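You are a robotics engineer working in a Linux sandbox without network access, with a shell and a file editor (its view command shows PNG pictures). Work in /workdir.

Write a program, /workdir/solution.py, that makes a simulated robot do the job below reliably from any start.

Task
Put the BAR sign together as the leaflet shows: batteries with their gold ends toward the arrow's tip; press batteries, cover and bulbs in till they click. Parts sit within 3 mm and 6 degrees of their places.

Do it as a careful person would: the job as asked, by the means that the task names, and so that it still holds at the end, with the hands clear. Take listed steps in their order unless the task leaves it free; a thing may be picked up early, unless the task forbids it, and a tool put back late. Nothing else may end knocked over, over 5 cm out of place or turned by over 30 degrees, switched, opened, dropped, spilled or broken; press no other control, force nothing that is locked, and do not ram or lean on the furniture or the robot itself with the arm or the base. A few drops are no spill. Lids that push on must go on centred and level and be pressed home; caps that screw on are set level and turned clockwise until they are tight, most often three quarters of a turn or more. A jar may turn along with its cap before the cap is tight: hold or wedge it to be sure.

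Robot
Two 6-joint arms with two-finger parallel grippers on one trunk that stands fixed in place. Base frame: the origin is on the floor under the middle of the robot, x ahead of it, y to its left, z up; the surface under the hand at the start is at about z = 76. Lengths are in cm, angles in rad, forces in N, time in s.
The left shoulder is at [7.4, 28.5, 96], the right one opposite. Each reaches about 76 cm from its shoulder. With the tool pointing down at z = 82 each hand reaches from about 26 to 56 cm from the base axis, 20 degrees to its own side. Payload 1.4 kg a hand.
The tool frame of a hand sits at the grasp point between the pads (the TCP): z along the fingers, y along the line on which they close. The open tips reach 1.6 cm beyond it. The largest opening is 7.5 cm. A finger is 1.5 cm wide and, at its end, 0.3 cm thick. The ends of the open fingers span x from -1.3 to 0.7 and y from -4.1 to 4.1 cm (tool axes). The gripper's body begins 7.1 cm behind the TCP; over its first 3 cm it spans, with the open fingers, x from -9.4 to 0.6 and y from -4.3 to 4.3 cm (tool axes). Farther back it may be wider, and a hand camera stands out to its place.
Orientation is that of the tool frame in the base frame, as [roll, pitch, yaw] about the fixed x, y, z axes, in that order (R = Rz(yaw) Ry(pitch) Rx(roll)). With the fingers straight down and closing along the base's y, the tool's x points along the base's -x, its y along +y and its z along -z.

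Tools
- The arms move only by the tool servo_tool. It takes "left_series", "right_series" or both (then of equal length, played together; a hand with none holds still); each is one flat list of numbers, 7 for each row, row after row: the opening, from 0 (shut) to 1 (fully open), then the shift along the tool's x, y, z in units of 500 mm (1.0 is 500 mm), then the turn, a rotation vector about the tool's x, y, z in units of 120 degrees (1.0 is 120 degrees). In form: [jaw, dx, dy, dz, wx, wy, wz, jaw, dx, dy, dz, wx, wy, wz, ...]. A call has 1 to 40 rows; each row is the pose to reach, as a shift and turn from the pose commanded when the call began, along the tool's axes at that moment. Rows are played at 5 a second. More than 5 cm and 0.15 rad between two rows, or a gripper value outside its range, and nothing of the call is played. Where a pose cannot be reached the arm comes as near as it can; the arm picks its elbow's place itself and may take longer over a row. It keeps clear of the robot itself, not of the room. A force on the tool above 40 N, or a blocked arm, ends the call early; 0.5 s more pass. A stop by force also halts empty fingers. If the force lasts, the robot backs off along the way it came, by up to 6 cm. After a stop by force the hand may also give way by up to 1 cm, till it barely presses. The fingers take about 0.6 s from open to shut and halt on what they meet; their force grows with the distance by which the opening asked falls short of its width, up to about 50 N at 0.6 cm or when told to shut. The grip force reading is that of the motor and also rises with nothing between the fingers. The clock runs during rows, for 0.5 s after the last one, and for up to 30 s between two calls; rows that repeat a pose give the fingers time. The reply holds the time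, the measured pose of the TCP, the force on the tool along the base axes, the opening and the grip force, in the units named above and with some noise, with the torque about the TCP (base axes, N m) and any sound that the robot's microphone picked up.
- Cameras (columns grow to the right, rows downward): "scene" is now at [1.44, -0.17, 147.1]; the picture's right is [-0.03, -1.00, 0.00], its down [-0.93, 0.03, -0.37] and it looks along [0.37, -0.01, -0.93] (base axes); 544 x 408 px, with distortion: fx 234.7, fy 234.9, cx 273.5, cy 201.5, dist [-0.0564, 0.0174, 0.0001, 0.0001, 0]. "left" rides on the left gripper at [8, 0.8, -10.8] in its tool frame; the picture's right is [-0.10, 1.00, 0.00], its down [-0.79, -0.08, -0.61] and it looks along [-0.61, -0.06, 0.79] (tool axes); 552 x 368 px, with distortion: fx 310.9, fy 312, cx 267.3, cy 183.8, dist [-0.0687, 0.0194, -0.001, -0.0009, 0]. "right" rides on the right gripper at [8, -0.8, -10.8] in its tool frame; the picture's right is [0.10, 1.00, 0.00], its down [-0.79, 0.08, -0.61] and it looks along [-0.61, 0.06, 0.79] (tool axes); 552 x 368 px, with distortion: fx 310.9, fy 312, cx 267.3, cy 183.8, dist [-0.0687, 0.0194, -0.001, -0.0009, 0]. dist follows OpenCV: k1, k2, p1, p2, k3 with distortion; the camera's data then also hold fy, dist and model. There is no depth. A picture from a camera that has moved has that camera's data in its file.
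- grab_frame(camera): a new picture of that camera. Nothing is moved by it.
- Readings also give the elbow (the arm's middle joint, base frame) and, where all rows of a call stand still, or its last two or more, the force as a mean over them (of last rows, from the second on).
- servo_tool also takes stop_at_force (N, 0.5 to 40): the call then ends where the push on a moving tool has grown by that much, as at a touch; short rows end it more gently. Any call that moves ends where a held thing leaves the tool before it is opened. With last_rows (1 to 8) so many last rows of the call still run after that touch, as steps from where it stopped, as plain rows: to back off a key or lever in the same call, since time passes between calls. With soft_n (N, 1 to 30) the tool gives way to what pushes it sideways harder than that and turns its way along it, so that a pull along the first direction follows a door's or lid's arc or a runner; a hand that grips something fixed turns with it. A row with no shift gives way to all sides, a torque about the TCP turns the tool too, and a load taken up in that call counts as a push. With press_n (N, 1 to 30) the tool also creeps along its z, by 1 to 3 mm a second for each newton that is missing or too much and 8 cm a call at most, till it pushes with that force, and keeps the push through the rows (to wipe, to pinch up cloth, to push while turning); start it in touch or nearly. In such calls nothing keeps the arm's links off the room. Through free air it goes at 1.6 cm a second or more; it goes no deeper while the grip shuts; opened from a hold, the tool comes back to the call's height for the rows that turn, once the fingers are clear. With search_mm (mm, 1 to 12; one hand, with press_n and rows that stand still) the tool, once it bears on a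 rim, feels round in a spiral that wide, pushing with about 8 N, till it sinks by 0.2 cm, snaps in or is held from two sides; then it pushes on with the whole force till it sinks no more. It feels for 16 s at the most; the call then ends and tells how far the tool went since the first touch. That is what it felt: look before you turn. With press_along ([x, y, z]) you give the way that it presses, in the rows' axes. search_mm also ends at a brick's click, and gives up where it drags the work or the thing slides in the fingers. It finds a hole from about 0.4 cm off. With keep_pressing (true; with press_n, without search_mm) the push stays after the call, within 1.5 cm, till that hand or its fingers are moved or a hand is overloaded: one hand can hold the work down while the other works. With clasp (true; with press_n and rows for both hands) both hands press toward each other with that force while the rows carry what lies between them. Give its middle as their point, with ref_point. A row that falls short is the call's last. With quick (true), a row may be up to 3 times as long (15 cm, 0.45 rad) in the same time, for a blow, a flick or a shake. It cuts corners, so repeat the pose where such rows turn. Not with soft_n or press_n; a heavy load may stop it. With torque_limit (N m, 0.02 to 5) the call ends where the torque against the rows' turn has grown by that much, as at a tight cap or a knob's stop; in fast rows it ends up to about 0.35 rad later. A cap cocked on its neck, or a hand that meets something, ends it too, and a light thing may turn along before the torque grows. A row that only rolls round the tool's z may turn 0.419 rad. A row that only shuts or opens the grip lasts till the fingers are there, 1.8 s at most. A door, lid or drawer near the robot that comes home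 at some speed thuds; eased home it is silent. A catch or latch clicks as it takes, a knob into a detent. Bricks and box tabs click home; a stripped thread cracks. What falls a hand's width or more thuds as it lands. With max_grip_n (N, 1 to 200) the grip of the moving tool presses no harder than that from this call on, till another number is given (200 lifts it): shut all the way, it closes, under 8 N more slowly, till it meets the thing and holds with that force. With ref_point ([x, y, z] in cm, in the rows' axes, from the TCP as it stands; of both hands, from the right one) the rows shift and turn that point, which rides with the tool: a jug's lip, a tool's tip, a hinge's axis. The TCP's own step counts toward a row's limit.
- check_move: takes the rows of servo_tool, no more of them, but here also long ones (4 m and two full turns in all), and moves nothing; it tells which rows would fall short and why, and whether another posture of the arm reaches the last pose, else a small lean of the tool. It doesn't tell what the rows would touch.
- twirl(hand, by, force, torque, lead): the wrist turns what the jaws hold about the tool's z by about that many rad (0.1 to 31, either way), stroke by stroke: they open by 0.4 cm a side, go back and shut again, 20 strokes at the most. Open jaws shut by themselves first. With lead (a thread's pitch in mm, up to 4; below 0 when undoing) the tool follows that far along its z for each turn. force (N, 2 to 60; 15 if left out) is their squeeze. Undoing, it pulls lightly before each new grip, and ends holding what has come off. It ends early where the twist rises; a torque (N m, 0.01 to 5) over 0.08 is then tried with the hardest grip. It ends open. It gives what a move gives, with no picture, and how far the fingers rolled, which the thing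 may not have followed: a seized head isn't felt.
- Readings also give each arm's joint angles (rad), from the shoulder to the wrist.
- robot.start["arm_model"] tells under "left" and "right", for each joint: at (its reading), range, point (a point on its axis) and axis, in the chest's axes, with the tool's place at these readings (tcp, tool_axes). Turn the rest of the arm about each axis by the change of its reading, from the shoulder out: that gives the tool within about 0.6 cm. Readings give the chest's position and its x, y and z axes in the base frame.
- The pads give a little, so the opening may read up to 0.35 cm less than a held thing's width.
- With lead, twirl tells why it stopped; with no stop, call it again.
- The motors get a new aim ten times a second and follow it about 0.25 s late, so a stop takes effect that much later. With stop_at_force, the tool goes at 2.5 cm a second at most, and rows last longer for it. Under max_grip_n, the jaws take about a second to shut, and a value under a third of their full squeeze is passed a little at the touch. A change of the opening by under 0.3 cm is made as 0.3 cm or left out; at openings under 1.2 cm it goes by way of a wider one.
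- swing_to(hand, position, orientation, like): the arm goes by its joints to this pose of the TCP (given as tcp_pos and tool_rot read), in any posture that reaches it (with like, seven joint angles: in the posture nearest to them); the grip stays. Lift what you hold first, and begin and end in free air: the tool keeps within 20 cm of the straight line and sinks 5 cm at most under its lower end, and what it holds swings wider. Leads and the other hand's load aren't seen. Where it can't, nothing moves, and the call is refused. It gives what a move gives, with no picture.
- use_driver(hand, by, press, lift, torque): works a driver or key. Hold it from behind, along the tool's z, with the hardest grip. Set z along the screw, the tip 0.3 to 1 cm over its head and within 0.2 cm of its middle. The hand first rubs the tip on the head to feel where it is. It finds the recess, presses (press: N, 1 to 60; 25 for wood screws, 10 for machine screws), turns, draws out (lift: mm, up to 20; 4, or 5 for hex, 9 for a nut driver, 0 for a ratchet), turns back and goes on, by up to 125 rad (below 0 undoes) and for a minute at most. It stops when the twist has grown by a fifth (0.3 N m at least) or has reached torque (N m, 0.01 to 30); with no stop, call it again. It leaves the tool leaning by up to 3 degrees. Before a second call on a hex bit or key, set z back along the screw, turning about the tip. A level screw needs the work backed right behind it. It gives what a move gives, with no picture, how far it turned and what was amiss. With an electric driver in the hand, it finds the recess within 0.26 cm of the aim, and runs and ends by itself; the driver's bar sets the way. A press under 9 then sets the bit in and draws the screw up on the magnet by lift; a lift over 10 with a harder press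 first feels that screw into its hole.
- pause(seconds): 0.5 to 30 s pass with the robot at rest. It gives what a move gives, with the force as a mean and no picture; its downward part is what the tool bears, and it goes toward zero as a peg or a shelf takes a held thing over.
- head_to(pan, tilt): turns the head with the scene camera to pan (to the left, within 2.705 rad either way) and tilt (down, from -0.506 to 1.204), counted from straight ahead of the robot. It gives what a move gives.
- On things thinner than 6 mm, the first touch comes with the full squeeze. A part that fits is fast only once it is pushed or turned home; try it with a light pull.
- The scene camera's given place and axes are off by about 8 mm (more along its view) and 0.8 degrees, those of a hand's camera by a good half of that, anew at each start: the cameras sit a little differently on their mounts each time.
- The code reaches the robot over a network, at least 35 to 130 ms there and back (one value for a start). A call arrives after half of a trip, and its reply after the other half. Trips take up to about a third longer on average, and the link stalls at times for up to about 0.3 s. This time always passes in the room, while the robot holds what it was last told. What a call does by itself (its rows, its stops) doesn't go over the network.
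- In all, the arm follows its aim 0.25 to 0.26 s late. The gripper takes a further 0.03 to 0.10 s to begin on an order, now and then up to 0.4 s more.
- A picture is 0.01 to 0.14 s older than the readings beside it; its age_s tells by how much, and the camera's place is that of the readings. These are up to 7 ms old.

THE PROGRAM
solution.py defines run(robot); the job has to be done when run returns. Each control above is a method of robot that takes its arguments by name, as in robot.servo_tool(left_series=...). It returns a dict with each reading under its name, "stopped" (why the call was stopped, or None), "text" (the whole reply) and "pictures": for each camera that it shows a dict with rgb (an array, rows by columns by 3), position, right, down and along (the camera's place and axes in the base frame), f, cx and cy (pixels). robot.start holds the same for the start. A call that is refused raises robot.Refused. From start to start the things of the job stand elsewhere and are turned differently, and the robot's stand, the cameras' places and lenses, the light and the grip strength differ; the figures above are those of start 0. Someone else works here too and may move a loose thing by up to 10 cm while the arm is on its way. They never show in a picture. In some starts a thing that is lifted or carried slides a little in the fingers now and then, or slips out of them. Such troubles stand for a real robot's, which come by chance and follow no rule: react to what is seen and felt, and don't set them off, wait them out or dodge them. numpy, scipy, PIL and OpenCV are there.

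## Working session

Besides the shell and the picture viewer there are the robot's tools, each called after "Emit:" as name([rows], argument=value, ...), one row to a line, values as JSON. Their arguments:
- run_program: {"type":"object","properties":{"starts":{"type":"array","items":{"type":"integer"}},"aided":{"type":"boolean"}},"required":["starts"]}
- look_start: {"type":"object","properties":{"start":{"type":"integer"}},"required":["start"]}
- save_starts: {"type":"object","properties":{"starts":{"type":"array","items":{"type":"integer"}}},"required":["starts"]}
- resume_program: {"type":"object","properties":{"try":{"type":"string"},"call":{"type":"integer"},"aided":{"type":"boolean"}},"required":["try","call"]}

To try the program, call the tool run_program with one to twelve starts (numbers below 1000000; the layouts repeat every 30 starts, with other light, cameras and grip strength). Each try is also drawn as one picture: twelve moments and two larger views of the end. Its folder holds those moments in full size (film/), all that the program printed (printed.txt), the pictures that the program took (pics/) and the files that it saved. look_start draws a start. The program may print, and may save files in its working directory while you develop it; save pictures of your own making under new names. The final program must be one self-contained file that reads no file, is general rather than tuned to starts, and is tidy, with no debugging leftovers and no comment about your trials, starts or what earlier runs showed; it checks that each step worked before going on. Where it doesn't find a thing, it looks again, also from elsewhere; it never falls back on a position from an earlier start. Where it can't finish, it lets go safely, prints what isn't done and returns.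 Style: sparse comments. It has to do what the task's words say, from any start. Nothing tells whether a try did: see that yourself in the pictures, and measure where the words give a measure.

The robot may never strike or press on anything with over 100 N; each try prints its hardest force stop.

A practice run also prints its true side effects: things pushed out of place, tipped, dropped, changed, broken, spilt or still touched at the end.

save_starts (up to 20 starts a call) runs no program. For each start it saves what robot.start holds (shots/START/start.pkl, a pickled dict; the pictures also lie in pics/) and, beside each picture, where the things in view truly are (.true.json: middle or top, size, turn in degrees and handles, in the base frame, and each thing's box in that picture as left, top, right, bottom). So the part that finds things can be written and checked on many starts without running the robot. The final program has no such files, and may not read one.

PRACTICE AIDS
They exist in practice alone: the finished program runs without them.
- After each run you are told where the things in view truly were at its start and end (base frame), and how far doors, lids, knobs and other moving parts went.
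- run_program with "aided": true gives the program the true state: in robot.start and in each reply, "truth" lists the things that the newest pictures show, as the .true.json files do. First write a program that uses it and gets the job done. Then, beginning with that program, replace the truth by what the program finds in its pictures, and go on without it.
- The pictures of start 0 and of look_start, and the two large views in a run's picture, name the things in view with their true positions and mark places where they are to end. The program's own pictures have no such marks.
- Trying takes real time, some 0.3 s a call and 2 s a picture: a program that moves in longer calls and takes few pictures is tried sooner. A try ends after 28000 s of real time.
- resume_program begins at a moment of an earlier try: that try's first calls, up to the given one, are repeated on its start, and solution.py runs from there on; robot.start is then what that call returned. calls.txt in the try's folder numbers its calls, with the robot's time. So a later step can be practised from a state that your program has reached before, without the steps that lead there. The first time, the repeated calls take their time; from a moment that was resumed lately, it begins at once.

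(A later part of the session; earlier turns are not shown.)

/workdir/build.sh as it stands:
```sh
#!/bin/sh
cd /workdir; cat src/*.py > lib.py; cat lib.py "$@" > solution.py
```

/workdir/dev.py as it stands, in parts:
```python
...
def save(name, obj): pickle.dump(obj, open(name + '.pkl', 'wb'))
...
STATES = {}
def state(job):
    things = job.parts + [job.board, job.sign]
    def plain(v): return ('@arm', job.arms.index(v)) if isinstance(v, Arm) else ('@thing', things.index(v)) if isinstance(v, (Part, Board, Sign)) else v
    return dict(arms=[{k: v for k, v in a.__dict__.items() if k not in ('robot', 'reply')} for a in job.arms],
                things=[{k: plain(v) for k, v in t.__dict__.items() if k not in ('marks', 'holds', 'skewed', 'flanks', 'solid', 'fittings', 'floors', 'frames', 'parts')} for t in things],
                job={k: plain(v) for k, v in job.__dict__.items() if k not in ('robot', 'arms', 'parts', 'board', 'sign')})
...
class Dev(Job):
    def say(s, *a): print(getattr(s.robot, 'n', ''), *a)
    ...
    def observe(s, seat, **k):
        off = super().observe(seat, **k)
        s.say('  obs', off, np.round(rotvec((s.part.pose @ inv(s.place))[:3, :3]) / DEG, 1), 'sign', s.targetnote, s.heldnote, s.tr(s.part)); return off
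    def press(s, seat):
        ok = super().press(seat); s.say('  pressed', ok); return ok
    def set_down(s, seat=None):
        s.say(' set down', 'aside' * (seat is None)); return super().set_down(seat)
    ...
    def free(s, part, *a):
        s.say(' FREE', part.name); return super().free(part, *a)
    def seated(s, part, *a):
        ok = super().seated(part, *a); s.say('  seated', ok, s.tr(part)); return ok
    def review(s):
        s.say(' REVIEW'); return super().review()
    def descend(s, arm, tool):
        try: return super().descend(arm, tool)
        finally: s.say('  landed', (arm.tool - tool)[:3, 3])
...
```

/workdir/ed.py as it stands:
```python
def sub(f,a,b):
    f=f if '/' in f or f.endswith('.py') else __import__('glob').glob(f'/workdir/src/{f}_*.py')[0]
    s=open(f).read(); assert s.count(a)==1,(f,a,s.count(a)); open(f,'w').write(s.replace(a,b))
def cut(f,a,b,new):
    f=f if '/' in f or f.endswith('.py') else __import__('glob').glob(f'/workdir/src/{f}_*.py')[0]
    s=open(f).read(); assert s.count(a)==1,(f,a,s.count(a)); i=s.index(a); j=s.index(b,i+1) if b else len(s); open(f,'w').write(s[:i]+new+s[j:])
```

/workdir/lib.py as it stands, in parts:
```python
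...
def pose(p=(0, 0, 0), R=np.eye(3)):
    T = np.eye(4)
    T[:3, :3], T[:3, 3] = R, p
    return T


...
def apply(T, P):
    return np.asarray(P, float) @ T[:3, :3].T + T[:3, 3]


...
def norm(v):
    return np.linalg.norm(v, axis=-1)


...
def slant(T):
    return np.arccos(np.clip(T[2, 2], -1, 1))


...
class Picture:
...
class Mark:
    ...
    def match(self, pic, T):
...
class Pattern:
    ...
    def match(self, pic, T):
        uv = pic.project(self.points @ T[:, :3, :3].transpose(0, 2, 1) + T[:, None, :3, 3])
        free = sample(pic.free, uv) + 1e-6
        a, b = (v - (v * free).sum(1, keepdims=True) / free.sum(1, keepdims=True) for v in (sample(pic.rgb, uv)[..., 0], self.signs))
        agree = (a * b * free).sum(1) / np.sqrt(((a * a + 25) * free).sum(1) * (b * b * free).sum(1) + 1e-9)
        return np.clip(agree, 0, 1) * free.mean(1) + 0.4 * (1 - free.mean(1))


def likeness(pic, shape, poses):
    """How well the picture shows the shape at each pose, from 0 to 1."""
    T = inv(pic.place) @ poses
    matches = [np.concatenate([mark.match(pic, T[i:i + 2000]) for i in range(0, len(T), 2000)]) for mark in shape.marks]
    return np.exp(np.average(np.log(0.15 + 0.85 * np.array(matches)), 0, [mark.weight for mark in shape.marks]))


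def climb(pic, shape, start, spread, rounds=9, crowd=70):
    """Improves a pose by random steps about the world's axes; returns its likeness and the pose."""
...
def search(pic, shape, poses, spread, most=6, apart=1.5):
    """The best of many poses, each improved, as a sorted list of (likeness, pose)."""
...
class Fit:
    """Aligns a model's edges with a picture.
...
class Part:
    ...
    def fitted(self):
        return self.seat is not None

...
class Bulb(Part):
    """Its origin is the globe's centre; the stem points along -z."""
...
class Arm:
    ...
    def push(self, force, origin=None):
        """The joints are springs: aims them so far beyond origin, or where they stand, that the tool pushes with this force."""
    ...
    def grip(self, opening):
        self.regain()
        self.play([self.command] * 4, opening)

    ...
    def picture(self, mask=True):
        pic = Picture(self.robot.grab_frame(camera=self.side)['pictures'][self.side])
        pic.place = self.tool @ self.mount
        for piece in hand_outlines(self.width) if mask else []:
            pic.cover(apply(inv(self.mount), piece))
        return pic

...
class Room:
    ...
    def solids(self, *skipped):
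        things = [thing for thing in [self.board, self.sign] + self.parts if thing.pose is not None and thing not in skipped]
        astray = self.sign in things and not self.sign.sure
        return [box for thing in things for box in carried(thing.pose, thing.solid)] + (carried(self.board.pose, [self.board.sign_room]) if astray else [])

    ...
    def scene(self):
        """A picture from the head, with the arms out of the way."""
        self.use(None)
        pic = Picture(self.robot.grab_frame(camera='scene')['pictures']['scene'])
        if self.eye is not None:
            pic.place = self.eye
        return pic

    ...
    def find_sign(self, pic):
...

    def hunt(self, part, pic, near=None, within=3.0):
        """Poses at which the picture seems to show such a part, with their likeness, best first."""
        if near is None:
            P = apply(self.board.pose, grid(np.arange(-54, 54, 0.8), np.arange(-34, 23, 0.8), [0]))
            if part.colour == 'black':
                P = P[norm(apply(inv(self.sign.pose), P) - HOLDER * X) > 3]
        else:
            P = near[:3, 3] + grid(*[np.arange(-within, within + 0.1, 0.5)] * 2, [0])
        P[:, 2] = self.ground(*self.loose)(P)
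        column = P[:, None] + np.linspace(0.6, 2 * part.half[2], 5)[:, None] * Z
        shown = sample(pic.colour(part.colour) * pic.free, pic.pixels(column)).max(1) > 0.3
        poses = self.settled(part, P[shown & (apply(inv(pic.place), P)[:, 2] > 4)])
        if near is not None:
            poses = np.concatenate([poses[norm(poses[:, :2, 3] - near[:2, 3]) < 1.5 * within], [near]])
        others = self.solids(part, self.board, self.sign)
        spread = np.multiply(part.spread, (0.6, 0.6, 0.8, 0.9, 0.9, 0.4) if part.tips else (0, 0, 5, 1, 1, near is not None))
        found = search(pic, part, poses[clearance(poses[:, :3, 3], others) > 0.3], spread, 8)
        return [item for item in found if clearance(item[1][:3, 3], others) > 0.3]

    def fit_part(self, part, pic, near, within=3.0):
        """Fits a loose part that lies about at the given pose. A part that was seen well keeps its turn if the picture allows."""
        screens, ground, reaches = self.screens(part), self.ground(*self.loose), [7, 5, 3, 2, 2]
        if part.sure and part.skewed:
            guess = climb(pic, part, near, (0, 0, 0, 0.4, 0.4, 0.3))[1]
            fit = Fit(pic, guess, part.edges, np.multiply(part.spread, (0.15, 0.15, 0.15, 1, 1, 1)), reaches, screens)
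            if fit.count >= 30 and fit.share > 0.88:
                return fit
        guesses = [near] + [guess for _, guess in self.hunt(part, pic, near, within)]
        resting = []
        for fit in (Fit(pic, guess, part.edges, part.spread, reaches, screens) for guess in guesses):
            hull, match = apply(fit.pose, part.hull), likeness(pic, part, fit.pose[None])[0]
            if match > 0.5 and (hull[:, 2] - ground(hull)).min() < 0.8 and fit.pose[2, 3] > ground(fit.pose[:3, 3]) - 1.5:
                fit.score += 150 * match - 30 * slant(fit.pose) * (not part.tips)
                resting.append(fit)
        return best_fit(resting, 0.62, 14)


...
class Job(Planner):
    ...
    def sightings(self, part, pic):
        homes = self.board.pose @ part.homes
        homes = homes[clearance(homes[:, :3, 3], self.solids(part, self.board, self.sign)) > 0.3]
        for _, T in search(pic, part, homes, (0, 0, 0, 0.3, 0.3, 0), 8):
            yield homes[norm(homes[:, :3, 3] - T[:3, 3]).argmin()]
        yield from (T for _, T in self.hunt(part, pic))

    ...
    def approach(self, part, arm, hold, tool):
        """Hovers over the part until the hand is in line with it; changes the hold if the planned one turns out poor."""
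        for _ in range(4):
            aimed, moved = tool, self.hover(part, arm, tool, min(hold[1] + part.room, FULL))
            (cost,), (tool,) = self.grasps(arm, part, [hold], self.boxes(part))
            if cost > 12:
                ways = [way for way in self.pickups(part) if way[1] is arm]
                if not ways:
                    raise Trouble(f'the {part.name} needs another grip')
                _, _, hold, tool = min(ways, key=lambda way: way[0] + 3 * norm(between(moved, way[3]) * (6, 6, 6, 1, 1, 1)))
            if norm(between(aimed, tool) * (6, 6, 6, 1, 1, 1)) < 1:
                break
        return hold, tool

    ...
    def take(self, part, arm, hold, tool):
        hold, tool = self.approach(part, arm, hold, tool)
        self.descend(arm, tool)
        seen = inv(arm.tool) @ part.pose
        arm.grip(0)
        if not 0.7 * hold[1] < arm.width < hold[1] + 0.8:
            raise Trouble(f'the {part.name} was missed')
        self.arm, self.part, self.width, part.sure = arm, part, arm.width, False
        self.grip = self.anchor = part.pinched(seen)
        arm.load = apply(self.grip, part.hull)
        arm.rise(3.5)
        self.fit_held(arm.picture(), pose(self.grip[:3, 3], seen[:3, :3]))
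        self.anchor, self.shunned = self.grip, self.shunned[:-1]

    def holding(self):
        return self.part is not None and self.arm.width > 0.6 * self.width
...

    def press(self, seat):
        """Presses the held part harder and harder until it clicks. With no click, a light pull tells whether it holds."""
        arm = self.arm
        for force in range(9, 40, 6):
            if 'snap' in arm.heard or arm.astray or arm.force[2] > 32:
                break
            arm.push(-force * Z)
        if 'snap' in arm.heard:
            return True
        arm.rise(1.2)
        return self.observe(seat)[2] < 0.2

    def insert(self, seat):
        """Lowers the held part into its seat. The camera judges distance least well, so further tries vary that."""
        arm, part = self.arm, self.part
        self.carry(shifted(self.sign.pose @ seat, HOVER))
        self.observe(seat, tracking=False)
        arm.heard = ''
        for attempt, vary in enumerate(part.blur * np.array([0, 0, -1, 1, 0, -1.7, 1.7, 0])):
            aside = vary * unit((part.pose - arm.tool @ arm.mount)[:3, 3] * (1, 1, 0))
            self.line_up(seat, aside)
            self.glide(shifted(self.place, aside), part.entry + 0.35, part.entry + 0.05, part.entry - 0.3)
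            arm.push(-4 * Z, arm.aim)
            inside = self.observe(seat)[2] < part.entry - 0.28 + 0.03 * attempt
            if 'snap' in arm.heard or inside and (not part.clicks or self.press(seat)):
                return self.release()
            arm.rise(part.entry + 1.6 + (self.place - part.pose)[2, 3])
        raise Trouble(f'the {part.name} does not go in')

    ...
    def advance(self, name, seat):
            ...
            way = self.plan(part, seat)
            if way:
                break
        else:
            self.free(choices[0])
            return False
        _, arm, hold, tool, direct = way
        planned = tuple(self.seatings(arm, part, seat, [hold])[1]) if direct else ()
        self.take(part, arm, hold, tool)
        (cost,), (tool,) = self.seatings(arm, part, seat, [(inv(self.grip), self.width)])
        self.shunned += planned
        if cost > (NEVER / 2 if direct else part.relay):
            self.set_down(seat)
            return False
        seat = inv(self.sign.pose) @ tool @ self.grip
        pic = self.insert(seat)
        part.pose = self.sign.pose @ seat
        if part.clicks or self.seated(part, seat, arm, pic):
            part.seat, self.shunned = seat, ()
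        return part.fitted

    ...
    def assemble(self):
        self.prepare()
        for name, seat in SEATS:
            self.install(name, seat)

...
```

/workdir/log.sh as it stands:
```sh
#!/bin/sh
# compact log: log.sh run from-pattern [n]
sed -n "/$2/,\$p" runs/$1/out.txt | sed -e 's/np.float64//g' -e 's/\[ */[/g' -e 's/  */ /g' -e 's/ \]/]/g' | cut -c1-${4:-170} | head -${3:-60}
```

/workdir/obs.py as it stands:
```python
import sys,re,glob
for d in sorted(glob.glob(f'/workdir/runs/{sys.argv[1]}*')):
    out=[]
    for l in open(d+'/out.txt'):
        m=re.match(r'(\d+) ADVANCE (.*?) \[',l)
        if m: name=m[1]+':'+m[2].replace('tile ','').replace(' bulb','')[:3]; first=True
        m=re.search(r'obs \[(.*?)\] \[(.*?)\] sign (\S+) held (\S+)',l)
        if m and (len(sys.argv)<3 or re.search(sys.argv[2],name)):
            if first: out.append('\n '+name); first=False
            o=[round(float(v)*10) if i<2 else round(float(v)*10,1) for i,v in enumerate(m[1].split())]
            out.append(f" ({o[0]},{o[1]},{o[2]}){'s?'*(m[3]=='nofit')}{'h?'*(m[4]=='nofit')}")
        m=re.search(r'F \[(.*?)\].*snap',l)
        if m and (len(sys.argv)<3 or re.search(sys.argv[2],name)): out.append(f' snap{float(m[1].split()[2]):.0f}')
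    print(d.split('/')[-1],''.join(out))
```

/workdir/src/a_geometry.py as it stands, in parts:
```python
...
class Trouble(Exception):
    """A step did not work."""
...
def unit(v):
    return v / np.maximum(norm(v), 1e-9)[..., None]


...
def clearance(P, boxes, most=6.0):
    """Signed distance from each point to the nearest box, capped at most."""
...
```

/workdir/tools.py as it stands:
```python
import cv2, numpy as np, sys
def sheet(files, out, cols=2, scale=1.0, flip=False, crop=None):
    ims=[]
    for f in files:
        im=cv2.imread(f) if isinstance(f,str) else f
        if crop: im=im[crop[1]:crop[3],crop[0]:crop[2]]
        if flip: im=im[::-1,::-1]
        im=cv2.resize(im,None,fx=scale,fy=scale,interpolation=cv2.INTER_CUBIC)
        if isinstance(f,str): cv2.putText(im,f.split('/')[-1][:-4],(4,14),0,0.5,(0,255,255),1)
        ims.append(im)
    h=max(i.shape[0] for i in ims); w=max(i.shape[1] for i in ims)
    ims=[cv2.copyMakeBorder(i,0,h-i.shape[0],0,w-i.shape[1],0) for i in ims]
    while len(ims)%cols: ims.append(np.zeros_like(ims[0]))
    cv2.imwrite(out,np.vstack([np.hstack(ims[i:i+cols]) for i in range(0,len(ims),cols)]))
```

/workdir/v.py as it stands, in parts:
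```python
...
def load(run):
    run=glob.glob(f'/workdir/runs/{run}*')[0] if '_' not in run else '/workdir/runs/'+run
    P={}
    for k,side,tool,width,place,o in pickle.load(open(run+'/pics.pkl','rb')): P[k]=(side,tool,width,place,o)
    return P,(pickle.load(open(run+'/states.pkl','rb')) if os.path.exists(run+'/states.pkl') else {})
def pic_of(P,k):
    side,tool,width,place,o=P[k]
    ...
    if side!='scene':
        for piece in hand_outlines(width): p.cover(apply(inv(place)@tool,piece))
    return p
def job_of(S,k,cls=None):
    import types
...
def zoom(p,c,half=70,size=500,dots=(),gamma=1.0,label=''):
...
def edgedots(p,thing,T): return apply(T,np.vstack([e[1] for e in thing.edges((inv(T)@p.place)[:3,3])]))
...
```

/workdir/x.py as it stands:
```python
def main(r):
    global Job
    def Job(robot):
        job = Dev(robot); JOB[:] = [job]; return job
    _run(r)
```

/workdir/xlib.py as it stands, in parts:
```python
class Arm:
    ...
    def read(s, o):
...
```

View /workdir/v/a.png

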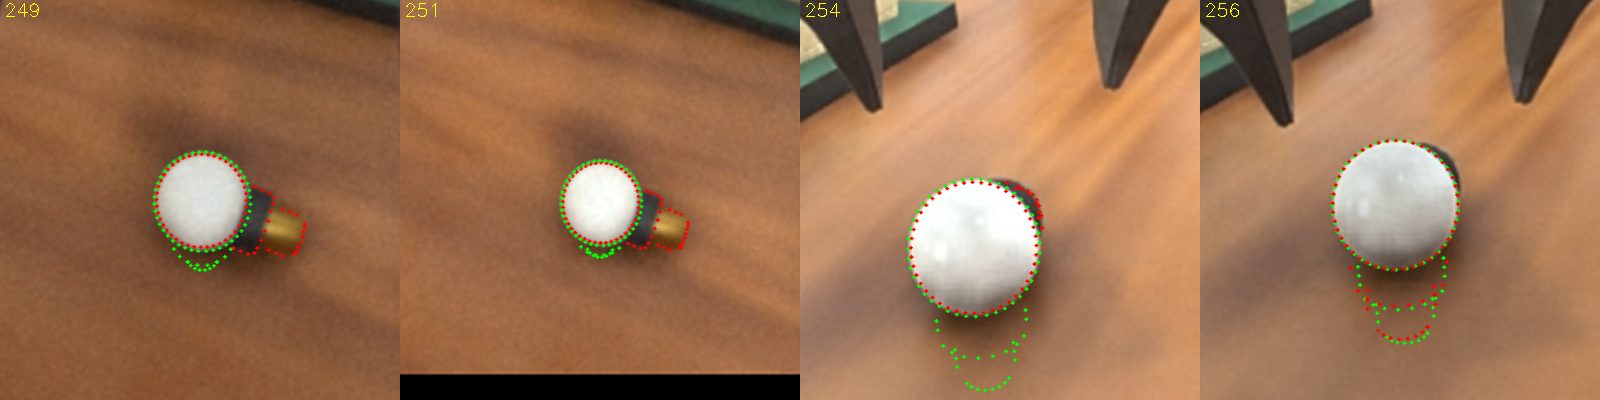

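```bash
cd /workdir && ls runs | tr '\n' ' ' && cat > t41.py <<'E'
from v import *
import re
rows=[]
for run in sys.argv[2:]:
    P,S=load(run)
    for l in open(f'runs/{run}/out.txt'):
        m=re.match(r'(\d+)\s+spot (\w+ bulb) .*T\[([^\]]*)\] y\S+ t(\d+)',l)
        if not m: continue
        k,name,c,t=int(m[1]),m[2],np.array(eval(m[3])),int(m[4])
        if k not in S or k not in P: continue
        p=pic_of(P,k); job=job_of(S,k)
        c2=[q for q in job.loose if q.name==name and q.pose is not None]
        if not c2: continue
        part=min(c2,key=lambda q:norm(q.pose[:2,3]-c[:2]))
        if norm(part.pose[:2,3]-c[:2])>4: continue
        near=part.pose
        screens, ground, reaches = job.screens(part), job.ground(*job.loose), [7, 5, 3, 2, 2]
        best={}
        for g in [near]+[g for _,g in job.hunt(part,p,near,2.5)]:
            f=Fit(p,g,part.edges,part.spread,reaches,screens)
            hull,mt=apply(f.pose,part.hull),likeness(p,part,f.pose[None])[0]
            if not(mt>.5 and (hull[:,2]-ground(hull)).min()<.8 and f.share>.62 and f.count>=14): continue
            key=slant(f.pose)>.6; r=(f.score+150*mt,f.score,mt,f.count,f.share,f.pose)
            if key not in best or r[0]>best[key][0]: best[key]=r
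        rows.append((run,k,name,t,slant(near)>.6,best))
save(sys.argv[1],rows)
E
(python3 t41.py b1 027_start11 027_start3 027_start7 026_start6 026_start3 & python3 t41.py b2 027_start8 027_start9 027_start10 026_start5 026_start8; wait)
cat > t42.py <<'E'
import pickle,numpy as np
R=pickle.load(open('b1.pkl','rb'))+pickle.load(open('b2.pkl','rb'))
def f(r): return 'none' if r is None else '%.0f (%.0f %.2f %d/%.2f)'%r[:5]
def d(r):
    b=r[5]; return (b[True][0] if True in b else 0)-(b[False][0] if False in b else 0)
up=sorted([r for r in R if r[3]<30],key=d,reverse=True); print(len(up))
for r in up[:14]+[r for r in R if r[3]>=30]: print(r[:5],'d %.0f'%d(r),'U',f(r[5].get(False)),'L',f(r[5].get(True)))
sh=np.array([r[5][False][4] for r in up if False in r[5]]); print(np.percentile(sh,[0,1,3,5,10,50]))
E
python3 t42.py
```

```text
002_start1 003_start0 004_start0 005_start0 006_start0 007_start1 008_start0 009_start0 010_start0 011_start0 012_start0 013_start0 014_start0 015_start1 015_start2 015_start5 016_start1 016_start11 016_start13 016_start14 016_start18 016_start4 016_start5 016_start8 017_start0 017_start2 018_start0 018_start2 018_start3 018_start9 019_start0 019_start12 019_start2 020_start0 020_start2 021_start11 021_start4 021_start8 022_start1 022_start18 022_start5 022_start7 022_start8 023_start5 023_start8 024_start5 024_start8 025_start12 025_start2 025_start5 025_start8 026_start3 026_start5 026_start6 026_start8 027_start10 027_start11 027_start3 027_start7 027_start8 027_start9 377
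('026_start3', 282, 'white bulb', 0, np.True_) d 22 U 146 (32 0.76 34/0.94) L 167 (32 0.90 40/0.89)
('026_start8', 288, 'white bulb', 0, np.True_) d -6 U 140 (23 0.78 25/1.00) L 134 (15 0.79 21/0.84)
('026_start6', 500, 'yellow bulb', 0, np.False_) d -9 U 166 (48 0.79 49/0.98) L 157 (41 0.78 57/0.79)
('027_start11', 390, 'yellow bulb', 0, np.False_) d -10 U 173 (41 0.88 44/0.94) L 163 (31 0.88 52/0.72)
('026_start6', 308, 'white bulb', 0, np.True_) d -12 U 160 (43 0.78 44/1.00) L 148 (32 0.78 47/0.78)
('027_start7', 412, 'yellow bulb', 0, np.False_) d -14 U 178 (52 0.84 52/1.00) L 164 (32 0.88 52/0.72)
('027_start9', 497, 'yellow bulb', 0, np.False_) d -14 U 180 (44 0.91 47/0.94) L 166 (34 0.88 53/0.74)
('026_start6', 350, 'yellow bulb', 0, np.False_) d -15 U 169 (46 0.82 49/0.94) L 154 (30 0.82 52/0.72)
('026_start6', 375, 'yellow bulb', 0, np.False_) d -16 U 162 (46 0.77 49/0.94) L 146 (23 0.82 48/0.67)
('026_start8', 467, 'yellow bulb', 0, np.False_) d -16 U 164 (43 0.80 47/0.94) L 148 (33 0.77 54/0.75)
('026_start8', 620, 'white bulb', 0, np.True_) d -17 U 181 (51 0.87 52/1.00) L 165 (37 0.85 55/0.76)
('026_start8', 435, 'yellow bulb', 0, np.False_) d -17 U 168 (42 0.84 43/0.98) L 151 (27 0.83 49/0.71)
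('026_start8', 607, 'white bulb', 0, np.True_) d -17 U 178 (49 0.87 52/1.00) L 161 (35 0.84 54/0.75)
('026_start6', 304, 'white bulb', 0, np.False_) d -18 U 168 (47 0.80 49/0.98) L 150 (32 0.79 52/0.74)
('027_start11', 249, 'white bulb', 77, np.True_) d 30 U 157 (27 0.87 46/0.77) L 187 (40 0.98 56/0.78)
('027_start11', 251, 'white bulb', 77, np.True_) d 36 U 158 (32 0.84 46/0.79) L 194 (50 0.96 61/0.85)
('027_start11', 254, 'white bulb', 77, np.False_) d 31 U 141 (25 0.77 53/0.76) L 172 (38 0.89 54/0.93)
('027_start11', 256, 'white bulb', 77, np.False_) d 14 U 148 (33 0.77 53/0.74) L 162 (35 0.84 50/0.93)
('026_start6', 324, 'white bulb', 77, np.True_) d 168 U none L 168 (38 0.87 45/0.87)
('026_start6', 327, 'white bulb', 77, np.True_) d 49 U 156 (39 0.78 44/1.00) L 205 (57 0.99 66/0.92)
[0.77586207 0.8256044  0.84615385 0.86165517 0.88709677 0.95714286]
```

```bash
cd /workdir && cat > t43.py <<'E'
from v import *
R=pickle.load(open('b1.pkl','rb'))+pickle.load(open('b2.pkl','rb'))
ims=[]
for run,k in (('026_start3',282),('026_start8',288),('026_start6',327)):
    P,S=load(run); p=pic_of(P,k); b=[r for r in R if r[:2]==(run,k)][0][5]; part=Bulb('white')
    ims.append(zoom(p,b[False][5][:3,3],80,400,[(edgedots(p,part,r[5]),(0,0,255) if key else (0,255,0)) for key,r in b.items()]))
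cv2.imwrite('v/a.png',np.hstack(ims))
E
python3 t43.py; grep -E "^(27[5-9]|28[0-9]) " runs/026_start3/out.txt | cut -c1-150
```

```text
275 ADVANCE white bulb [10.2  0. ] t 543 real 625
278  spot white bulb 43/0.96 [ 50.89 -35.22  80.72] y-97 t1 T[48.9, -34.5, 79.9] y-90 t0
278  plan white bulb 9.8 right tilt 0 span 2.5 direct False
280  spot white bulb 54/0.75 [ 50.92 -35.08  80.61] y-70 t76 T[48.9, -34.5, 79.9] y-90 t0
282  spot white bulb 36/1.00 [ 50.78 -34.96  81.06] y-119 t0 T[48.9, -34.5, 79.9] y-90 t0
284  spot white bulb 50/0.86 [ 50.52 -35.08  80.67] y20 t1 T[48.9, -34.5, 79.9] y-90 t0
285   landed [-0.07  0.04  0.13]
288   held 42/0.81 d[-0.18 -0.03 -0.02] [ 0.1  3.8 -0.2] w2.35 at [-0.28 -0.03  0.67]
288  set down 
```

View /workdir/v/a.png

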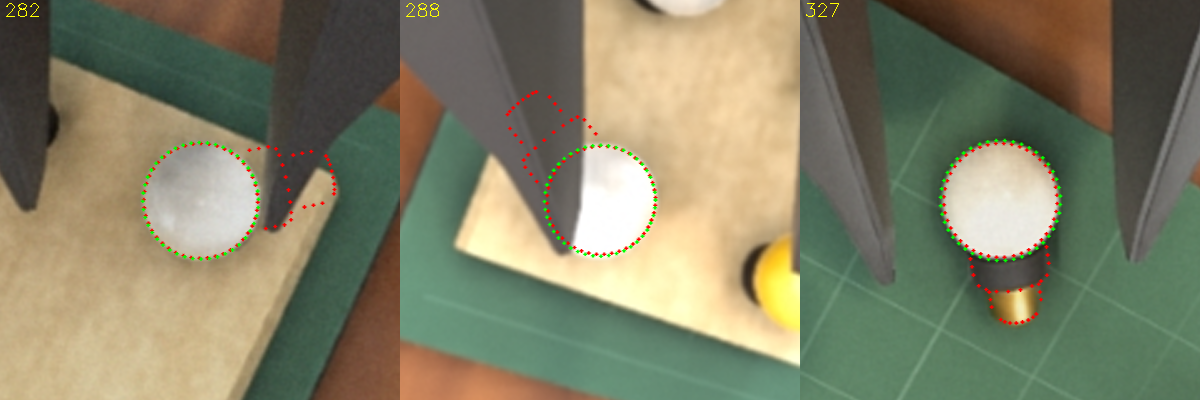

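```bash
cd /workdir && cat > t44.py <<'E'
import glob,re,pickle
for f in sorted(glob.glob('runs/02[1-7]*/out.txt')):
    L=open(f).read().split('\n'); snap=False; n=0; odd=[]
    for l in L:
        if 'ADVANCE' in l: snap=False
        if 'snap' in l: snap=True
        if 'pressed' in l:
            n+=1
            if ('True' in l)!=snap or not snap: odd.append((l.split()[0],l.split()[-1],snap))
    log=pickle.load(open(f.replace('out.txt','log.pkl'),'rb'))
    heard={}
    for k,name,kw,o in log:
        if o.get('heard'): heard.setdefault((name,o['heard']),[]).append(k)
    print(f[5:-8],n,odd,{k:(len(v) if k==('servo_tool','snap') else v) for k,v in heard.items()})
E
python3 t44.py
```

```text
021_start11 0 [] {}
021_start4 0 [] {}
021_start8 0 [] {}
022_start1 1 [] {('servo_tool', 'snap'): 1}
022_start18 0 [] {}
022_start5 0 [] {}
022_start7 1 [] {('servo_tool', 'snap'): 1}
022_start8 0 [] {}
023_start5 3 [] {('servo_tool', 'snap'): 3}
023_start8 3 [] {('servo_tool', 'snap'): 3}
024_start5 0 [] {}
024_start8 0 [] {}
025_start12 15 [('362', 'False', False), ('375', 'False', False), ('390', 'False', False), ('403', 'False', False)] {('servo_tool', 'snap'): 11}
025_start2 11 [] {('servo_tool', 'snap'): 11}
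025_start5 6 [] {('servo_tool', 'snap'): 6}
025_start8 0 [] {}
026_start3 4 [] {('servo_tool', 'snap'): 4}
026_start5 11 [] {('servo_tool', 'snap'): 11}
026_start6 11 [] {('servo_tool', 'snap'): 11}
026_start8 5 [] {('servo_tool', 'snap'): 5}
027_start10 11 [] {('servo_tool', 'snap'): 11}
027_start11 11 [('274', 'True', False)] {('servo_tool', 'snap'): 10}
027_start3 11 [] {('servo_tool', 'snap'): 11}
027_start7 11 [] {('servo_tool', 'snap'): 11}
027_start8 11 [] {('servo_tool', 'snap'): 11}
027_start9 11 [] {('servo_tool', 'snap'): 12, ('servo_tool', 'pop'): [171, 193]}
```

```bash
cd /workdir && cat src/g_plan.py
```

```text
# ---------------------------------------------------------------- choosing grips

NEVER, HOVER = 1e3, 3.5 * Z


class Planner(Room):
    """Chooses arms, holds and stopping places. Costs are sums of small risks; NEVER marks what cannot be done."""
    shunned = ()

    def costs(self, arm, tools, openings, boxes, spare):
        """The cost of standing at each tool pose, from the arm's stretch and the hand's nearness to the boxes."""
        shape, tools = tools.shape[:-2], tools.reshape(-1, 4, 4)
        openings, cost = np.broadcast_to(openings, shape).ravel(), np.full(len(tools), NEVER)
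        live = np.flatnonzero(norm((tools[:, :3, 3] - 20 * tools[:, :3, 2] - arm.base)[:, :2]) < 57)
        if len(live):
            margin = arm.inverse(shifted(tools[live], HOVER))[1]
            live, margin = live[margin > spare], margin[margin > spare]
            cost[live] = 20 * np.maximum(0.55 - margin, 0) ** 2 + 6 * np.exp(-margin / 0.06)
        for opening in np.unique(openings[live]):
            mine, balls = live[openings[live] == opening], hand_points(opening)
            P = balls[:, :3] @ tools[mine, :3, :3].transpose(0, 2, 1) + tools[mine, None, :3, 3]
            radius = np.broadcast_to(balls[:, 3] + 0.5 * (balls[:, 3] > 0), P.shape[:2])
            owner = np.broadcast_to(np.arange(len(mine))[:, None], P.shape[:2])
            P, radius, owner = P.reshape(-1, 3), radius.ravel(), owner.ravel()
            order = np.argsort(P[:, 2] - radius)
            P, radius, owner = P[order], radius[order], owner[order]
            bottom = P[:, 2] - radius
            for B, half in boxes:
                low = np.searchsorted(bottom, B[2, 3] + np.abs(B[2, :3]) @ half + 1)
                gaps, near = np.full(len(mine), 9.0), clearance(P[:low], [(B, half)], 4.2) - radius[:low]
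                np.minimum.at(gaps, owner[:low][near < 1], near[near < 1])
                cost[mine] += np.where(gaps > 0.04, 5 * np.exp(-np.maximum(gaps, 0) / 0.2), NEVER)
        for failed in self.shunned:
            cost += 5 * np.exp(-np.square((tools - failed)[:, :3] * (4, 4, 4, 0.7)).sum((1, 2)))
        return cost.reshape(shape)

    def least(self, arm, places, turns, extra, holds, room, boxes, spare=0.015):
        """For each place and hold, the least cost over the turns of the part, and the tool pose that gives it."""
        tools = places[:, None, None] @ np.array(turns)[None, None] @ np.array([hold[0] for hold in holds])[None, :, None]
        openings = np.minimum(np.round(np.array([[hold[1] + room] for hold in holds]) * 4) / 4, FULL)
        cost = self.costs(arm, tools, openings, boxes, spare) + extra
        best = cost.argmin(2)
        i, j = np.indices(best.shape)
        return cost[i, j, best], tools[i, j, best]

    def grasps(self, arm, part, holds, boxes):
        """Cost and tool pose of picking the part up where it lies, for each hold."""
        cost, tools = self.least(arm, part.pose[None], part.twins, part.awkwardness(part.twins), holds, part.room, boxes)
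        return cost[0], tools[0]

    def seatings(self, arm, part, seat, holds):
        """Cost and tool pose of putting the part in its seat, for each hold. A hold not yet taken needs more margin."""
        room, spare = (0.1, 0.06) if len(arm.load) else (0.6, 0.14)
        cost, tools = self.least(arm, (self.sign.pose @ seat)[None], part.twins, part.awkwardness(part.twins), holds, room,
                                 self.boxes(part), spare)
        return cost[0] + (np.arccos(-tools[0, :, 2, 2]) / (28 * DEG)) ** 4, tools[0]

    def stops(self, part, aside=False):
        """Free, level places where the part can be set down, in all its turns: between the arms, or aside."""
        columns = np.arange(18, 43, 4) if aside else np.arange(-16, 13, 4)
        places = apply(self.board.pose, grid(columns, (-31, -26, -21, -10, -5), [0]))
        ground, ring = self.ground(part), grid(*[np.linspace(-1, 1, 9) * (norm(part.half[:2]) + 1.2)] * 2, [0])
        under = ground(places[:, None] + ring)
        places[:, 2] = under.max(1) + part.half[2]
        places = places[(np.ptp(under, axis=1) < 0.05) & (under.max(1) < TABLE + BOARD_HEIGHT + 0.1) & (places[:, 0] > 32)]
        return np.array([level(p, yaw) for p in places for yaw in np.arange(part.stances) * np.pi / 8]).reshape(-1, 4, 4)

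    def onward(self, part, seat, stops):
        """What it costs to pick the part up at each stop and seat it."""
        total, holds, boxes = np.full(len(stops), NEVER), part.holds, self.boxes(part)
        turns = [twin for twin in part.twins if twin[2, 2] > 0.9999]
        for arm in self.arms:
            cost = self.seatings(arm, part, seat, holds)[0] + [hold[2] for hold in holds]
            best = [i for i in np.argsort(cost)[:4] if cost[i] < NEVER]
            if best:
                picking = self.least(arm, stops, turns, 0, [holds[i] for i in best], part.room, boxes)[0]
                total = np.minimum(total, (picking + cost[best]).min(1))
        return np.minimum(total, 25 + 0.2 * norm(stops[:, :2, 3] - (38, 0)))

    def set_downs(self, arm, part, stops, hold):
        """Cost and tool pose of setting the part down at each stop; it may be let go leaning."""
        leans = [pose(R=rot(hold[0][:3, 1] * lean)) for lean in part.leans]
        leans = [shifted(T, Z * (-part.half[2] - apply(T, part.hull)[:, 2].min())) for T in leans]
        turns = [twin @ lean for lean in leans for twin in part.twins if twin[2, 2] > 0.9999]
        extra = np.repeat(np.square(part.leans) * 30, len(turns) // len(leans))
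        cost, tools = self.least(arm, stops, turns, extra, [hold], part.room, self.boxes(part))
        return cost[:, 0], tools[:, 0]

    def pickups(self, part, *ignored):
        """Ways to pick the part up, as (cost, arm, hold, tool pose), cheapest first."""
        holds, boxes, ways = part.holds + part.skewed, self.boxes(part, *ignored), []
        for arm in self.arms:
            ways += [(cost + hold[2], arm, hold, tool) for hold, cost, tool in zip(holds, *self.grasps(arm, part, holds, boxes)) if cost < NEVER]
        return sorted(ways, key=lambda way: way[0])

    def plan(self, part, seat):
        """The best way to pick the part up, followed by whether it is then seated or only handed on."""
        pickups, stops, ways, sides = self.pickups(part), self.stops(part), [], {}
        for arm in self.arms:
            mine = [way for way in pickups if way[1] is arm][:600]
            if mine:
                seating = self.seatings(arm, part, seat, [way[2] for way in mine])[0]
                ways += [(way[0] + cost, *way[1:], True) for way, cost in zip(mine, seating)]
        if pickups and len(stops) and min(way[0] for way in ways) > part.relay:
            onward = self.onward(part, seat, stops)
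            for way in pickups:
                sides.setdefault((way[1], *np.round(way[2][0][:3, 1] / 1.5)), []).append(way)
            ways += [(cost + part.relay + (self.set_downs(arm, part, stops, hold)[0] + onward).min(), arm, hold, tool, False)
                     for side in sides.values() for cost, arm, hold, tool in side[:2]]
        best = min(ways, key=lambda way: way[0], default=None)
        return best if best and best[0] < NEVER else None

    def blockers(self, part):
        """The fewest loose parts that keep the hand from a good grip on this one."""
        others = [other for other in self.loose if other is not part and other.pose is not None]
        choices = []
        for cost, arm, hold, tool in self.pickups(part, *others)[:150]:
            opening = min(hold[1] + part.room, FULL)
            near = [other for other in others if arm.gaps(tool[None], carried(other.pose, other.solid), opening)[0] < 0.8]
            choices.append((cost + 3 * len(near), near))
        return min(choices, key=lambda choice: choice[0], default=(0, []))[1]

    @staticmethod
    def stretch(arm, part, T):
        """How far out the wrist has to go to pinch a slab at this pose."""
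        return min(norm((apply(T, s * (17 + part.half[k]) * np.eye(3)[k]) - arm.base)[:2]) + part.half[1 - k] for k in (0, 1) for s in (-1, 1))

    def nudge(self, arm, part):
        """A sideways push that turns a slab toward the arm: the shut hand's pose before it, and its shift."""
        centre, toward, options = part.pose[:3, 3], heading(part.pose[:3, 3] - arm.base), []
        for side, end, veer in itertools.product(range(4), (-1, 0, 1), (-0.45, 0, 0.45)):
            face = part.pose @ level((0, 0, 0), side * np.pi / 2)
            spot = apply(face, (-part.half[side % 2], end * (part.half[1 - side % 2] - 1.0), -0.15 * part.half[2]))
            inward = unit(face[:3, 0] * (1, 1, 0))
            push, lever = 1.8 * rot(Z * veer) @ inward, np.cross(Z, spot - centre) / 2.7
            slide = np.linalg.solve(np.eye(3) + np.outer(lever, lever), push)
            after = pose(centre + slide, rot(Z * (lever @ slide) / 2.7) @ part.pose[:3, :3])
            gain = self.stretch(arm, part, part.pose) - self.stretch(arm, part, after)
            if gain > 0.3:
                for way, tilt, roll in grid(toward + np.arange(-2, 3) * 0.26, (0.35, 0.55, 0.75, 0.9), (-np.pi / 2, 0, np.pi / 2)):
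                    turn = hand_turn(way, tilt, roll)
                    options.append((pose(spot - inward - turn @ (0.2, 0, 1.3), turn), push + 0.55 * inward, tilt ** 2 - 3 * gain))
        if not options:
            return None, None
        starts, shifts, cost = (np.array(column) for column in zip(*options))
        ends = np.array([shifted(T, shift) for T, shift in zip(starts, shifts)])
        cost += self.costs(arm, starts, 0, self.boxes(), 0.05) + self.costs(arm, ends, 0, self.boxes(part), 0.05)
        return (starts[cost.argmin()], shifts[cost.argmin()]) if cost.min() < NEVER / 2 else (None, None)
```

```bash
cd /workdir && ./log.sh 027_start10 '^74 ADV' 62 150 | grep -v "REVIEW\|board"
```

```text
74 ADVANCE cover [-13.27 0.] t 123 real 130
77 spot cover 74/0.90 [70.41 -27.13 78.13] y70 t1 T[70.2, -26.3, 78.2] y-110 t0
79 spot tile B 130/1.00 [61.02 -29.95 78.09] y36 t1 T[60.8, -29.1, 78.2] y36 t0
81 spot tile A 104/1.00 [66.28 -18.13 77.99] y74 t1 T[66.1, -17.3, 78.2] y74 t0
83 spot tile R 122/0.96 [61.94 -37.37 78.13] y94 t1 T[61.8, -36.5, 78.2] y95 t0
83 plan cover 25.3 right tilt 35 span 6.8 direct False
85 spot cover 78/0.95 [70.5 -26.97 78.34] y70 t1 T[70.2, -26.3, 78.2] y-110 t0
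Trying again: the cover needs another grip.
87 ADVANCE cover [-13.27 0.] t 162 real 160
89 spot cover 80/0.98 [70.4 -27.14 78.04] y-110 t0 T[70.2, -26.3, 78.2] y-110 t0
91 spot tile B 130/1.00 [60.96 -30. 78.] y36 t1 T[60.8, -29.1, 78.2] y36 t0
93 spot tile A 104/1.00 [66.26 -18.18 78.03] y74 t1 T[66.1, -17.3, 78.2] y74 t0
95 spot tile R 123/0.97 [61.95 -37.35 78.13] y94 t1 T[61.8, -36.5, 78.2] y95 t0
95 plan cover 26.1 right tilt 35 span 6.8 direct False
97 spot cover 79/0.96 [70.53 -27.09 78.26] y-110 t1 T[70.2, -26.3, 78.2] y-110 t0
Trying again: the cover needs another grip.
99 ADVANCE cover [-13.27 0.] t 195 real 187
101 spot cover 73/0.89 [70.39 -27.17 78.1] y70 t0 T[70.2, -26.3, 78.2] y-110 t0
103 spot tile B 130/1.00 [61.01 -29.96 78.09] y36 t1 T[60.8, -29.1, 78.2] y36 t0
105 spot tile A 104/1.00 [66.28 -18.14 78.] y74 t1 T[66.1, -17.3, 78.2] y74 t0
107 spot tile R 125/0.98 [61.92 -37.36 78.15] y94 t1 T[61.8, -36.5, 78.2] y95 t0
107 plan cover 25.5 right tilt 35 span 6.8 direct False
109 spot cover 79/0.96 [70.53 -26.95 78.26] y70 t1 T[70.2, -26.3, 78.2] y-110 t0
Trying again: the cover needs another grip.
111 ADVANCE cover [-13.27 0.] t 228 real 216
113 spot cover 78/0.95 [70.41 -27.06 78.14] y-110 t1 T[70.2, -26.3, 78.2] y-110 t0
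115 spot tile B 130/1.00 [60.97 -29.97 78.09] y36 t1 T[60.8, -29.1, 78.2] y36 t0
117 spot tile A 103/0.99 [66.28 -18.14 78.] y74 t1 T[66.1, -17.3, 78.2] y74 t0
119 spot tile R 126/0.99 [61.94 -37.34 78.13] y94 t2 T[61.8, -36.5, 78.2] y95 t0
119 plan cover 25.0 right tilt 36 span 6.8 direct False
121 spot cover 77/0.94 [70.55 -27.03 78.26] y-110 t1 T[70.2, -26.3, 78.2] y-110 t0
Trying again: the cover needs another grip.
123 ADVANCE cover [-13.27 0.] t 262 real 248
125 spot cover 78/0.95 [70.41 -27.14 78.11] y-110 t1 T[70.2, -26.3, 78.2] y-110 t0
127 spot tile B 129/0.99 [60.99 -29.93 78.09] y36 t1 T[60.8, -29.1, 78.2] y36 t0
129 spot tile A 103/0.99 [66.28 -18.16 78.01] y74 t1 T[66.1, -17.3, 78.2] y74 t0
131 spot tile R 125/0.98 [61.92 -37.36 78.15] y94 t1 T[61.8, -36.5, 78.2] y95 t0
131 plan cover 26.0 right tilt 35 span 6.8 direct False
133 spot cover 77/0.94 [70.41 -26.93 78.35] y-110 t1 T[70.2, -26.3, 78.2] y-110 t0
Trying again: the cover needs another grip.
135 ADVANCE cover [-13.27 0.] t 296 real 278
137 spot cover 78/0.95 [70.38 -27.25 78.05] y70 t1 T[70.2, -26.3, 78.2] y-110 t0
139 spot tile B 130/1.00 [61.04 -29.94 78.15] y36 t1 T[60.8, -29.1, 78.2] y36 t0
141 spot tile A 103/0.99 [66.3 -18.15 77.99] y74 t1 T[66.1, -17.3, 78.2] y74 t0
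143 spot tile R 125/0.98 [61.93 -37.39 78.13] y94 t1 T[61.8, -36.5, 78.2] y95 t0
143 plan cover 25.7 right tilt 35 span 6.8 direct False
145 spot cover 78/0.95 [70.49 -27. 78.17] y70 t1 T[70.2, -26.3, 78.2] y-110 t0
Trying again: the cover needs another grip.
147 ADVANCE cover [-13.27 0.] t 329 real 308
149 spot cover 76/0.93 [70.41 -27.15 78.07] y70 t1 T[70.2, -26.3, 78.2] y-110 t0
```

```bash
cd /workdir && cat ed.py && cat > e1.py <<'E'
from ed import *
sub('f',"""        others = self.solids(part, self.board, self.sign)
        spread""","""        spread""")
sub('f',"""        found = search(pic, part, poses[clearance(poses[:, :3, 3], others) > 0.3], spread, 8)
        return [item for item in found if clearance(item[1][:3, 3], others) > 0.3]
""","""        found = search(pic, part, poses[self.vacant(part, pic, poses)], spread, 8)
        return [item for item in found if self.vacant(part, pic, item[1])]
""")
sub('f',"""    def hunt(self, part""",'''    def vacant(self, part, pic, poses):
        """Whether each pose is clear of the other parts, and not in line with a like part that is already fitted."""
        P, eye = poses[..., :3, 3], pic.place[:3, 3]
        clear = clearance(P, self.solids(part, self.board, self.sign)) > 0.3
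        for other in self.parts:
            if other.fitted and other.name == part.name:
                clear &= norm(np.cross(other.pose[:3, 3] - eye, unit(P - eye))) > 1.7
        return clear

    def hunt(self, part''')
sub('f',"""            if match > 0.5 and (hull[:, 2] - ground(hull)).min() < 0.8 and fit.pose[2, 3] > ground(fit.pose[:3, 3]) - 1.5:
                fit.score += 150 * match - 30 * slant(fit.pose) * (not part.tips)
                resting.append(fit)
""","""            toppled = 30 * abs(slant(fit.pose) - slant(near)) if part.sure else 8 * slant(fit.pose)
            fit.score += 150 * match - toppled * (not part.tips)
            if match > 0.5 and (hull[:, 2] - ground(hull)).min() < 0.8 and fit.pose[2, 3] > ground(fit.pose[:3, 3]) - 1.5:
                resting += [fit] * int(self.vacant(part, pic, fit.pose))
""")
sub('h',"""        homes = homes[clearance(homes[:, :3, 3], self.solids(part, self.board, self.sign)) > 0.3]
""","""        homes = homes[self.vacant(part, pic, homes)]
""")
sub('h',"""                if not ways:
                    raise Trouble(f'the {part.name} needs another grip')
""","""                if not ways:
                    return None, None
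""")
sub('h',"""        hold, tool = self.approach(part, arm, hold, tool)
        self.descend(arm, tool)
""",'''        """Picks the part up; False if, seen from close by, it offers no grip."""
        hold, tool = self.approach(part, arm, hold, tool)
        if hold is None:
            return False
        self.descend(arm, tool)
''')
sub('h',"""        self.anchor, self.shunned = self.grip, self.shunned[:-1]
""","""        self.anchor, self.shunned = self.grip, self.shunned[:-1]
        return True
""")
sub('h',"""            if not ways:
                return self.free(other, part, *freeing)
            self.take(other, *ways[0][1:])
            return self.set_down()
""","""            if ways and self.take(other, *ways[0][1:]):
                return self.set_down()
            return self.free(other, part, *freeing)
""")
sub('h',"""        self.take(part, arm, hold, tool)
        (cost,)""","""        if not self.take(part, arm, hold, tool):
            return False
        (cost,)""")
cut('h',"    def press(self, seat):","    def insert(self",'''    def press(self):
        """Presses the held part harder and harder; tells whether it clicked."""
        arm = self.arm
        for force in range(9, 40, 6):
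            if 'snap' in arm.heard or arm.astray or arm.force[2] > 32:
                break
            arm.push(-force * Z)
        return 'snap' in arm.heard

''')
sub('h',"""            inside = self.observe(seat)[2] < part.entry - 0.28 + 0.03 * attempt
            if 'snap' in arm.heard or inside and (not part.clicks or self.press(seat)):
""","""            off = self.observe(seat)
            inside = off[2] < part.entry - 0.28 + 0.03 * attempt and norm(off[:2]) < 0.6
            if 'snap' in arm.heard or inside and (not part.clicks or self.press()):
""")
sub('h',"""        if part.clicks or self.seated(part, seat, arm, pic):
""","""        if 'pop' not in arm.heard.split('snap')[-1] if part.clicks else self.seated(part, seat, arm, pic):
""")
sub('e',"""        pic = Picture(self.robot.grab_frame(camera=self.side)['pictures'][self.side])
        pic.place""","""        reply = self.robot.grab_frame(camera=self.side)
        self.heard += reply.get('heard') or ''
        pic = Picture(reply['pictures'][self.side])
        pic.place""")
s=open('dev.py').read()
s=s.replace("""    def press(s, seat):
        ok = super().press(seat)""","""    def press(s):
        ok = super().press()""")
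s=s.replace("""    def review(s):""","""    def assemble(s):
        super().assemble(); pic = s.scene(); STATES[s.robot.n] = pickle.dumps(state(s)); s.find_sign(pic)
        s.say('AUDIT', np.array([climb(pic, p, p.pose, (0, 0, 0, .15, .15, .1))[0] for p in s.parts]))
    def review(s):""")
open('dev.py','w').write(s)
E
python3 e1.py && ./build.sh dev.py x.py && sed -n '/^def clearance/,/^def /p' src/a_geometry.py && python3 obs.py 027_start3 | head -30
```

```text
def sub(f,a,b):
    f=f if '/' in f or f.endswith('.py') else __import__('glob').glob(f'/workdir/src/{f}_*.py')[0]
    s=open(f).read(); assert s.count(a)==1,(f,a,s.count(a)); open(f,'w').write(s.replace(a,b))
def cut(f,a,b,new):
    f=f if '/' in f or f.endswith('.py') else __import__('glob').glob(f'/workdir/src/{f}_*.py')[0]
    s=open(f).read(); assert s.count(a)==1,(f,a,s.count(a)); i=s.index(a); j=s.index(b,i+1) if b else len(s); open(f,'w').write(s[:i]+new+s[j:])
def clearance(P, boxes, most=6.0):
    """Signed distance from each point to the nearest box, capped at most."""
    Q = P.reshape(-1, 3)
    best = np.full(len(Q), most)
    for B, half in boxes:
        near = np.arange(len(Q))
        for k, extent in list(enumerate(np.abs(B[:3, :3]) @ half + most))[::-1]:
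            near = near[np.abs(Q[near, k] - B[k, 3]) < extent]
        d = np.abs((Q[near] - B[:3, 3]) @ B[:3, :3]) - half
        best[near] = np.minimum(best[near], norm(np.maximum(d, 0)) + np.minimum(d.max(-1), 0))
    return best.reshape(P.shape[:-1])


def hidden(eye, P, boxes, own=False):
027_start3 
 30:bat (0,1,33.7) (-4,0,10.1) (-3,0,16.1) (-2,-1,17.5) (-1,2,4.0) snap16
 59:bat (-1,-1,34.0) (-1,1,17.8) (0,1,4.2) snap15
 106:cov (-3,4,33.8) (-1,1,19.0) (0,0,2.0) snap15
 142:B (-2,1,35.0) (1,0,11.3) (-1,0,0.1)
 176:A (1,2,34.4) (0,1,8.5) (0,0,0.1)
 210:R (-2,4,31.1) (-2,-1,10.5) (-2,0,0.7)
 256:whi (0,2,34.7) (-1,1,12.2) (-1,0,1.4) snap16
 295:whi (1,2,36.6) (-1,0,13.1) (-1,0,1.9) snap16
 333:whi (-2,3,36.2) (-2,-1,16.1) (0,0,1.1) snap23
 355:yel (1,4,36.9) (0,1,16.3) (1,0,0.6) snap15
 397:yel (-1,1,35.7) (-1,1,14.0) (0,0,0.9) snap17
 418:yel (-2,1,34.9) (-1,2,17.6) (0,0,1.1) snap15
 443:yel (-3,-1,32.7) (-1,0,16.1) (0,0,0.9) snap15
 482:yel (-4,-1,34.7) (0,0,16.5) (0,0,1.7) snap16
```

```bash
cd /workdir && for r in 025_start12 025_start2 026_start5 026_start6 027_start7 027_start8 027_start9 027_start10 027_start11; do python3 obs.py $r; done | python3 -c "
import sys,re
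import numpy as np
o=[]
for l in sys.stdin:
    m=re.findall(r'\((-?\d+),(-?\d+),(-?[\d.]+)\)',l)
    if m and ('snap' in l or re.search(r':[BAR] ',l)): o.append((np.hypot(float(m[-1][0]),float(m[-1][1])),l.strip()[:150]))
o.sort(reverse=True); print(len(o))
for a in o[:6]: print(a)
"
```

```text
126
(np.float64(8.06225774829855), '358:yel (0,-3,36.2) (1,0,23.9)s? (7,4,-0.2) snap17')
(np.float64(6.708203932499369), '515:yel (-1,-3,36.9) (0,-1,16.2) (6,3,0.2) snap16')
(np.float64(3.605551275463989), '31:bat (-2,1,36.9) (0,0,19.2) (2,-3,2.1) snap9')
(np.float64(3.1622776601683795), '554:yel (0,3,33.8) (0,0,16.1) (1,0,8.3) (-1,0,13.5) (1,0,8.2) (-2,0,13.8) (-1,0,8.3) (0,0,13.1) (3,-1,-1.4) snap17')
(np.float64(2.8284271247461903), '264:whi (-2,3,33.8) (-1,-1,21.1) (2,-2,0.7) snap15')
(np.float64(2.23606797749979), '491:yel (-4,-2,34.9) (0,0,17.0) (2,-1,0.1) snap16')
```

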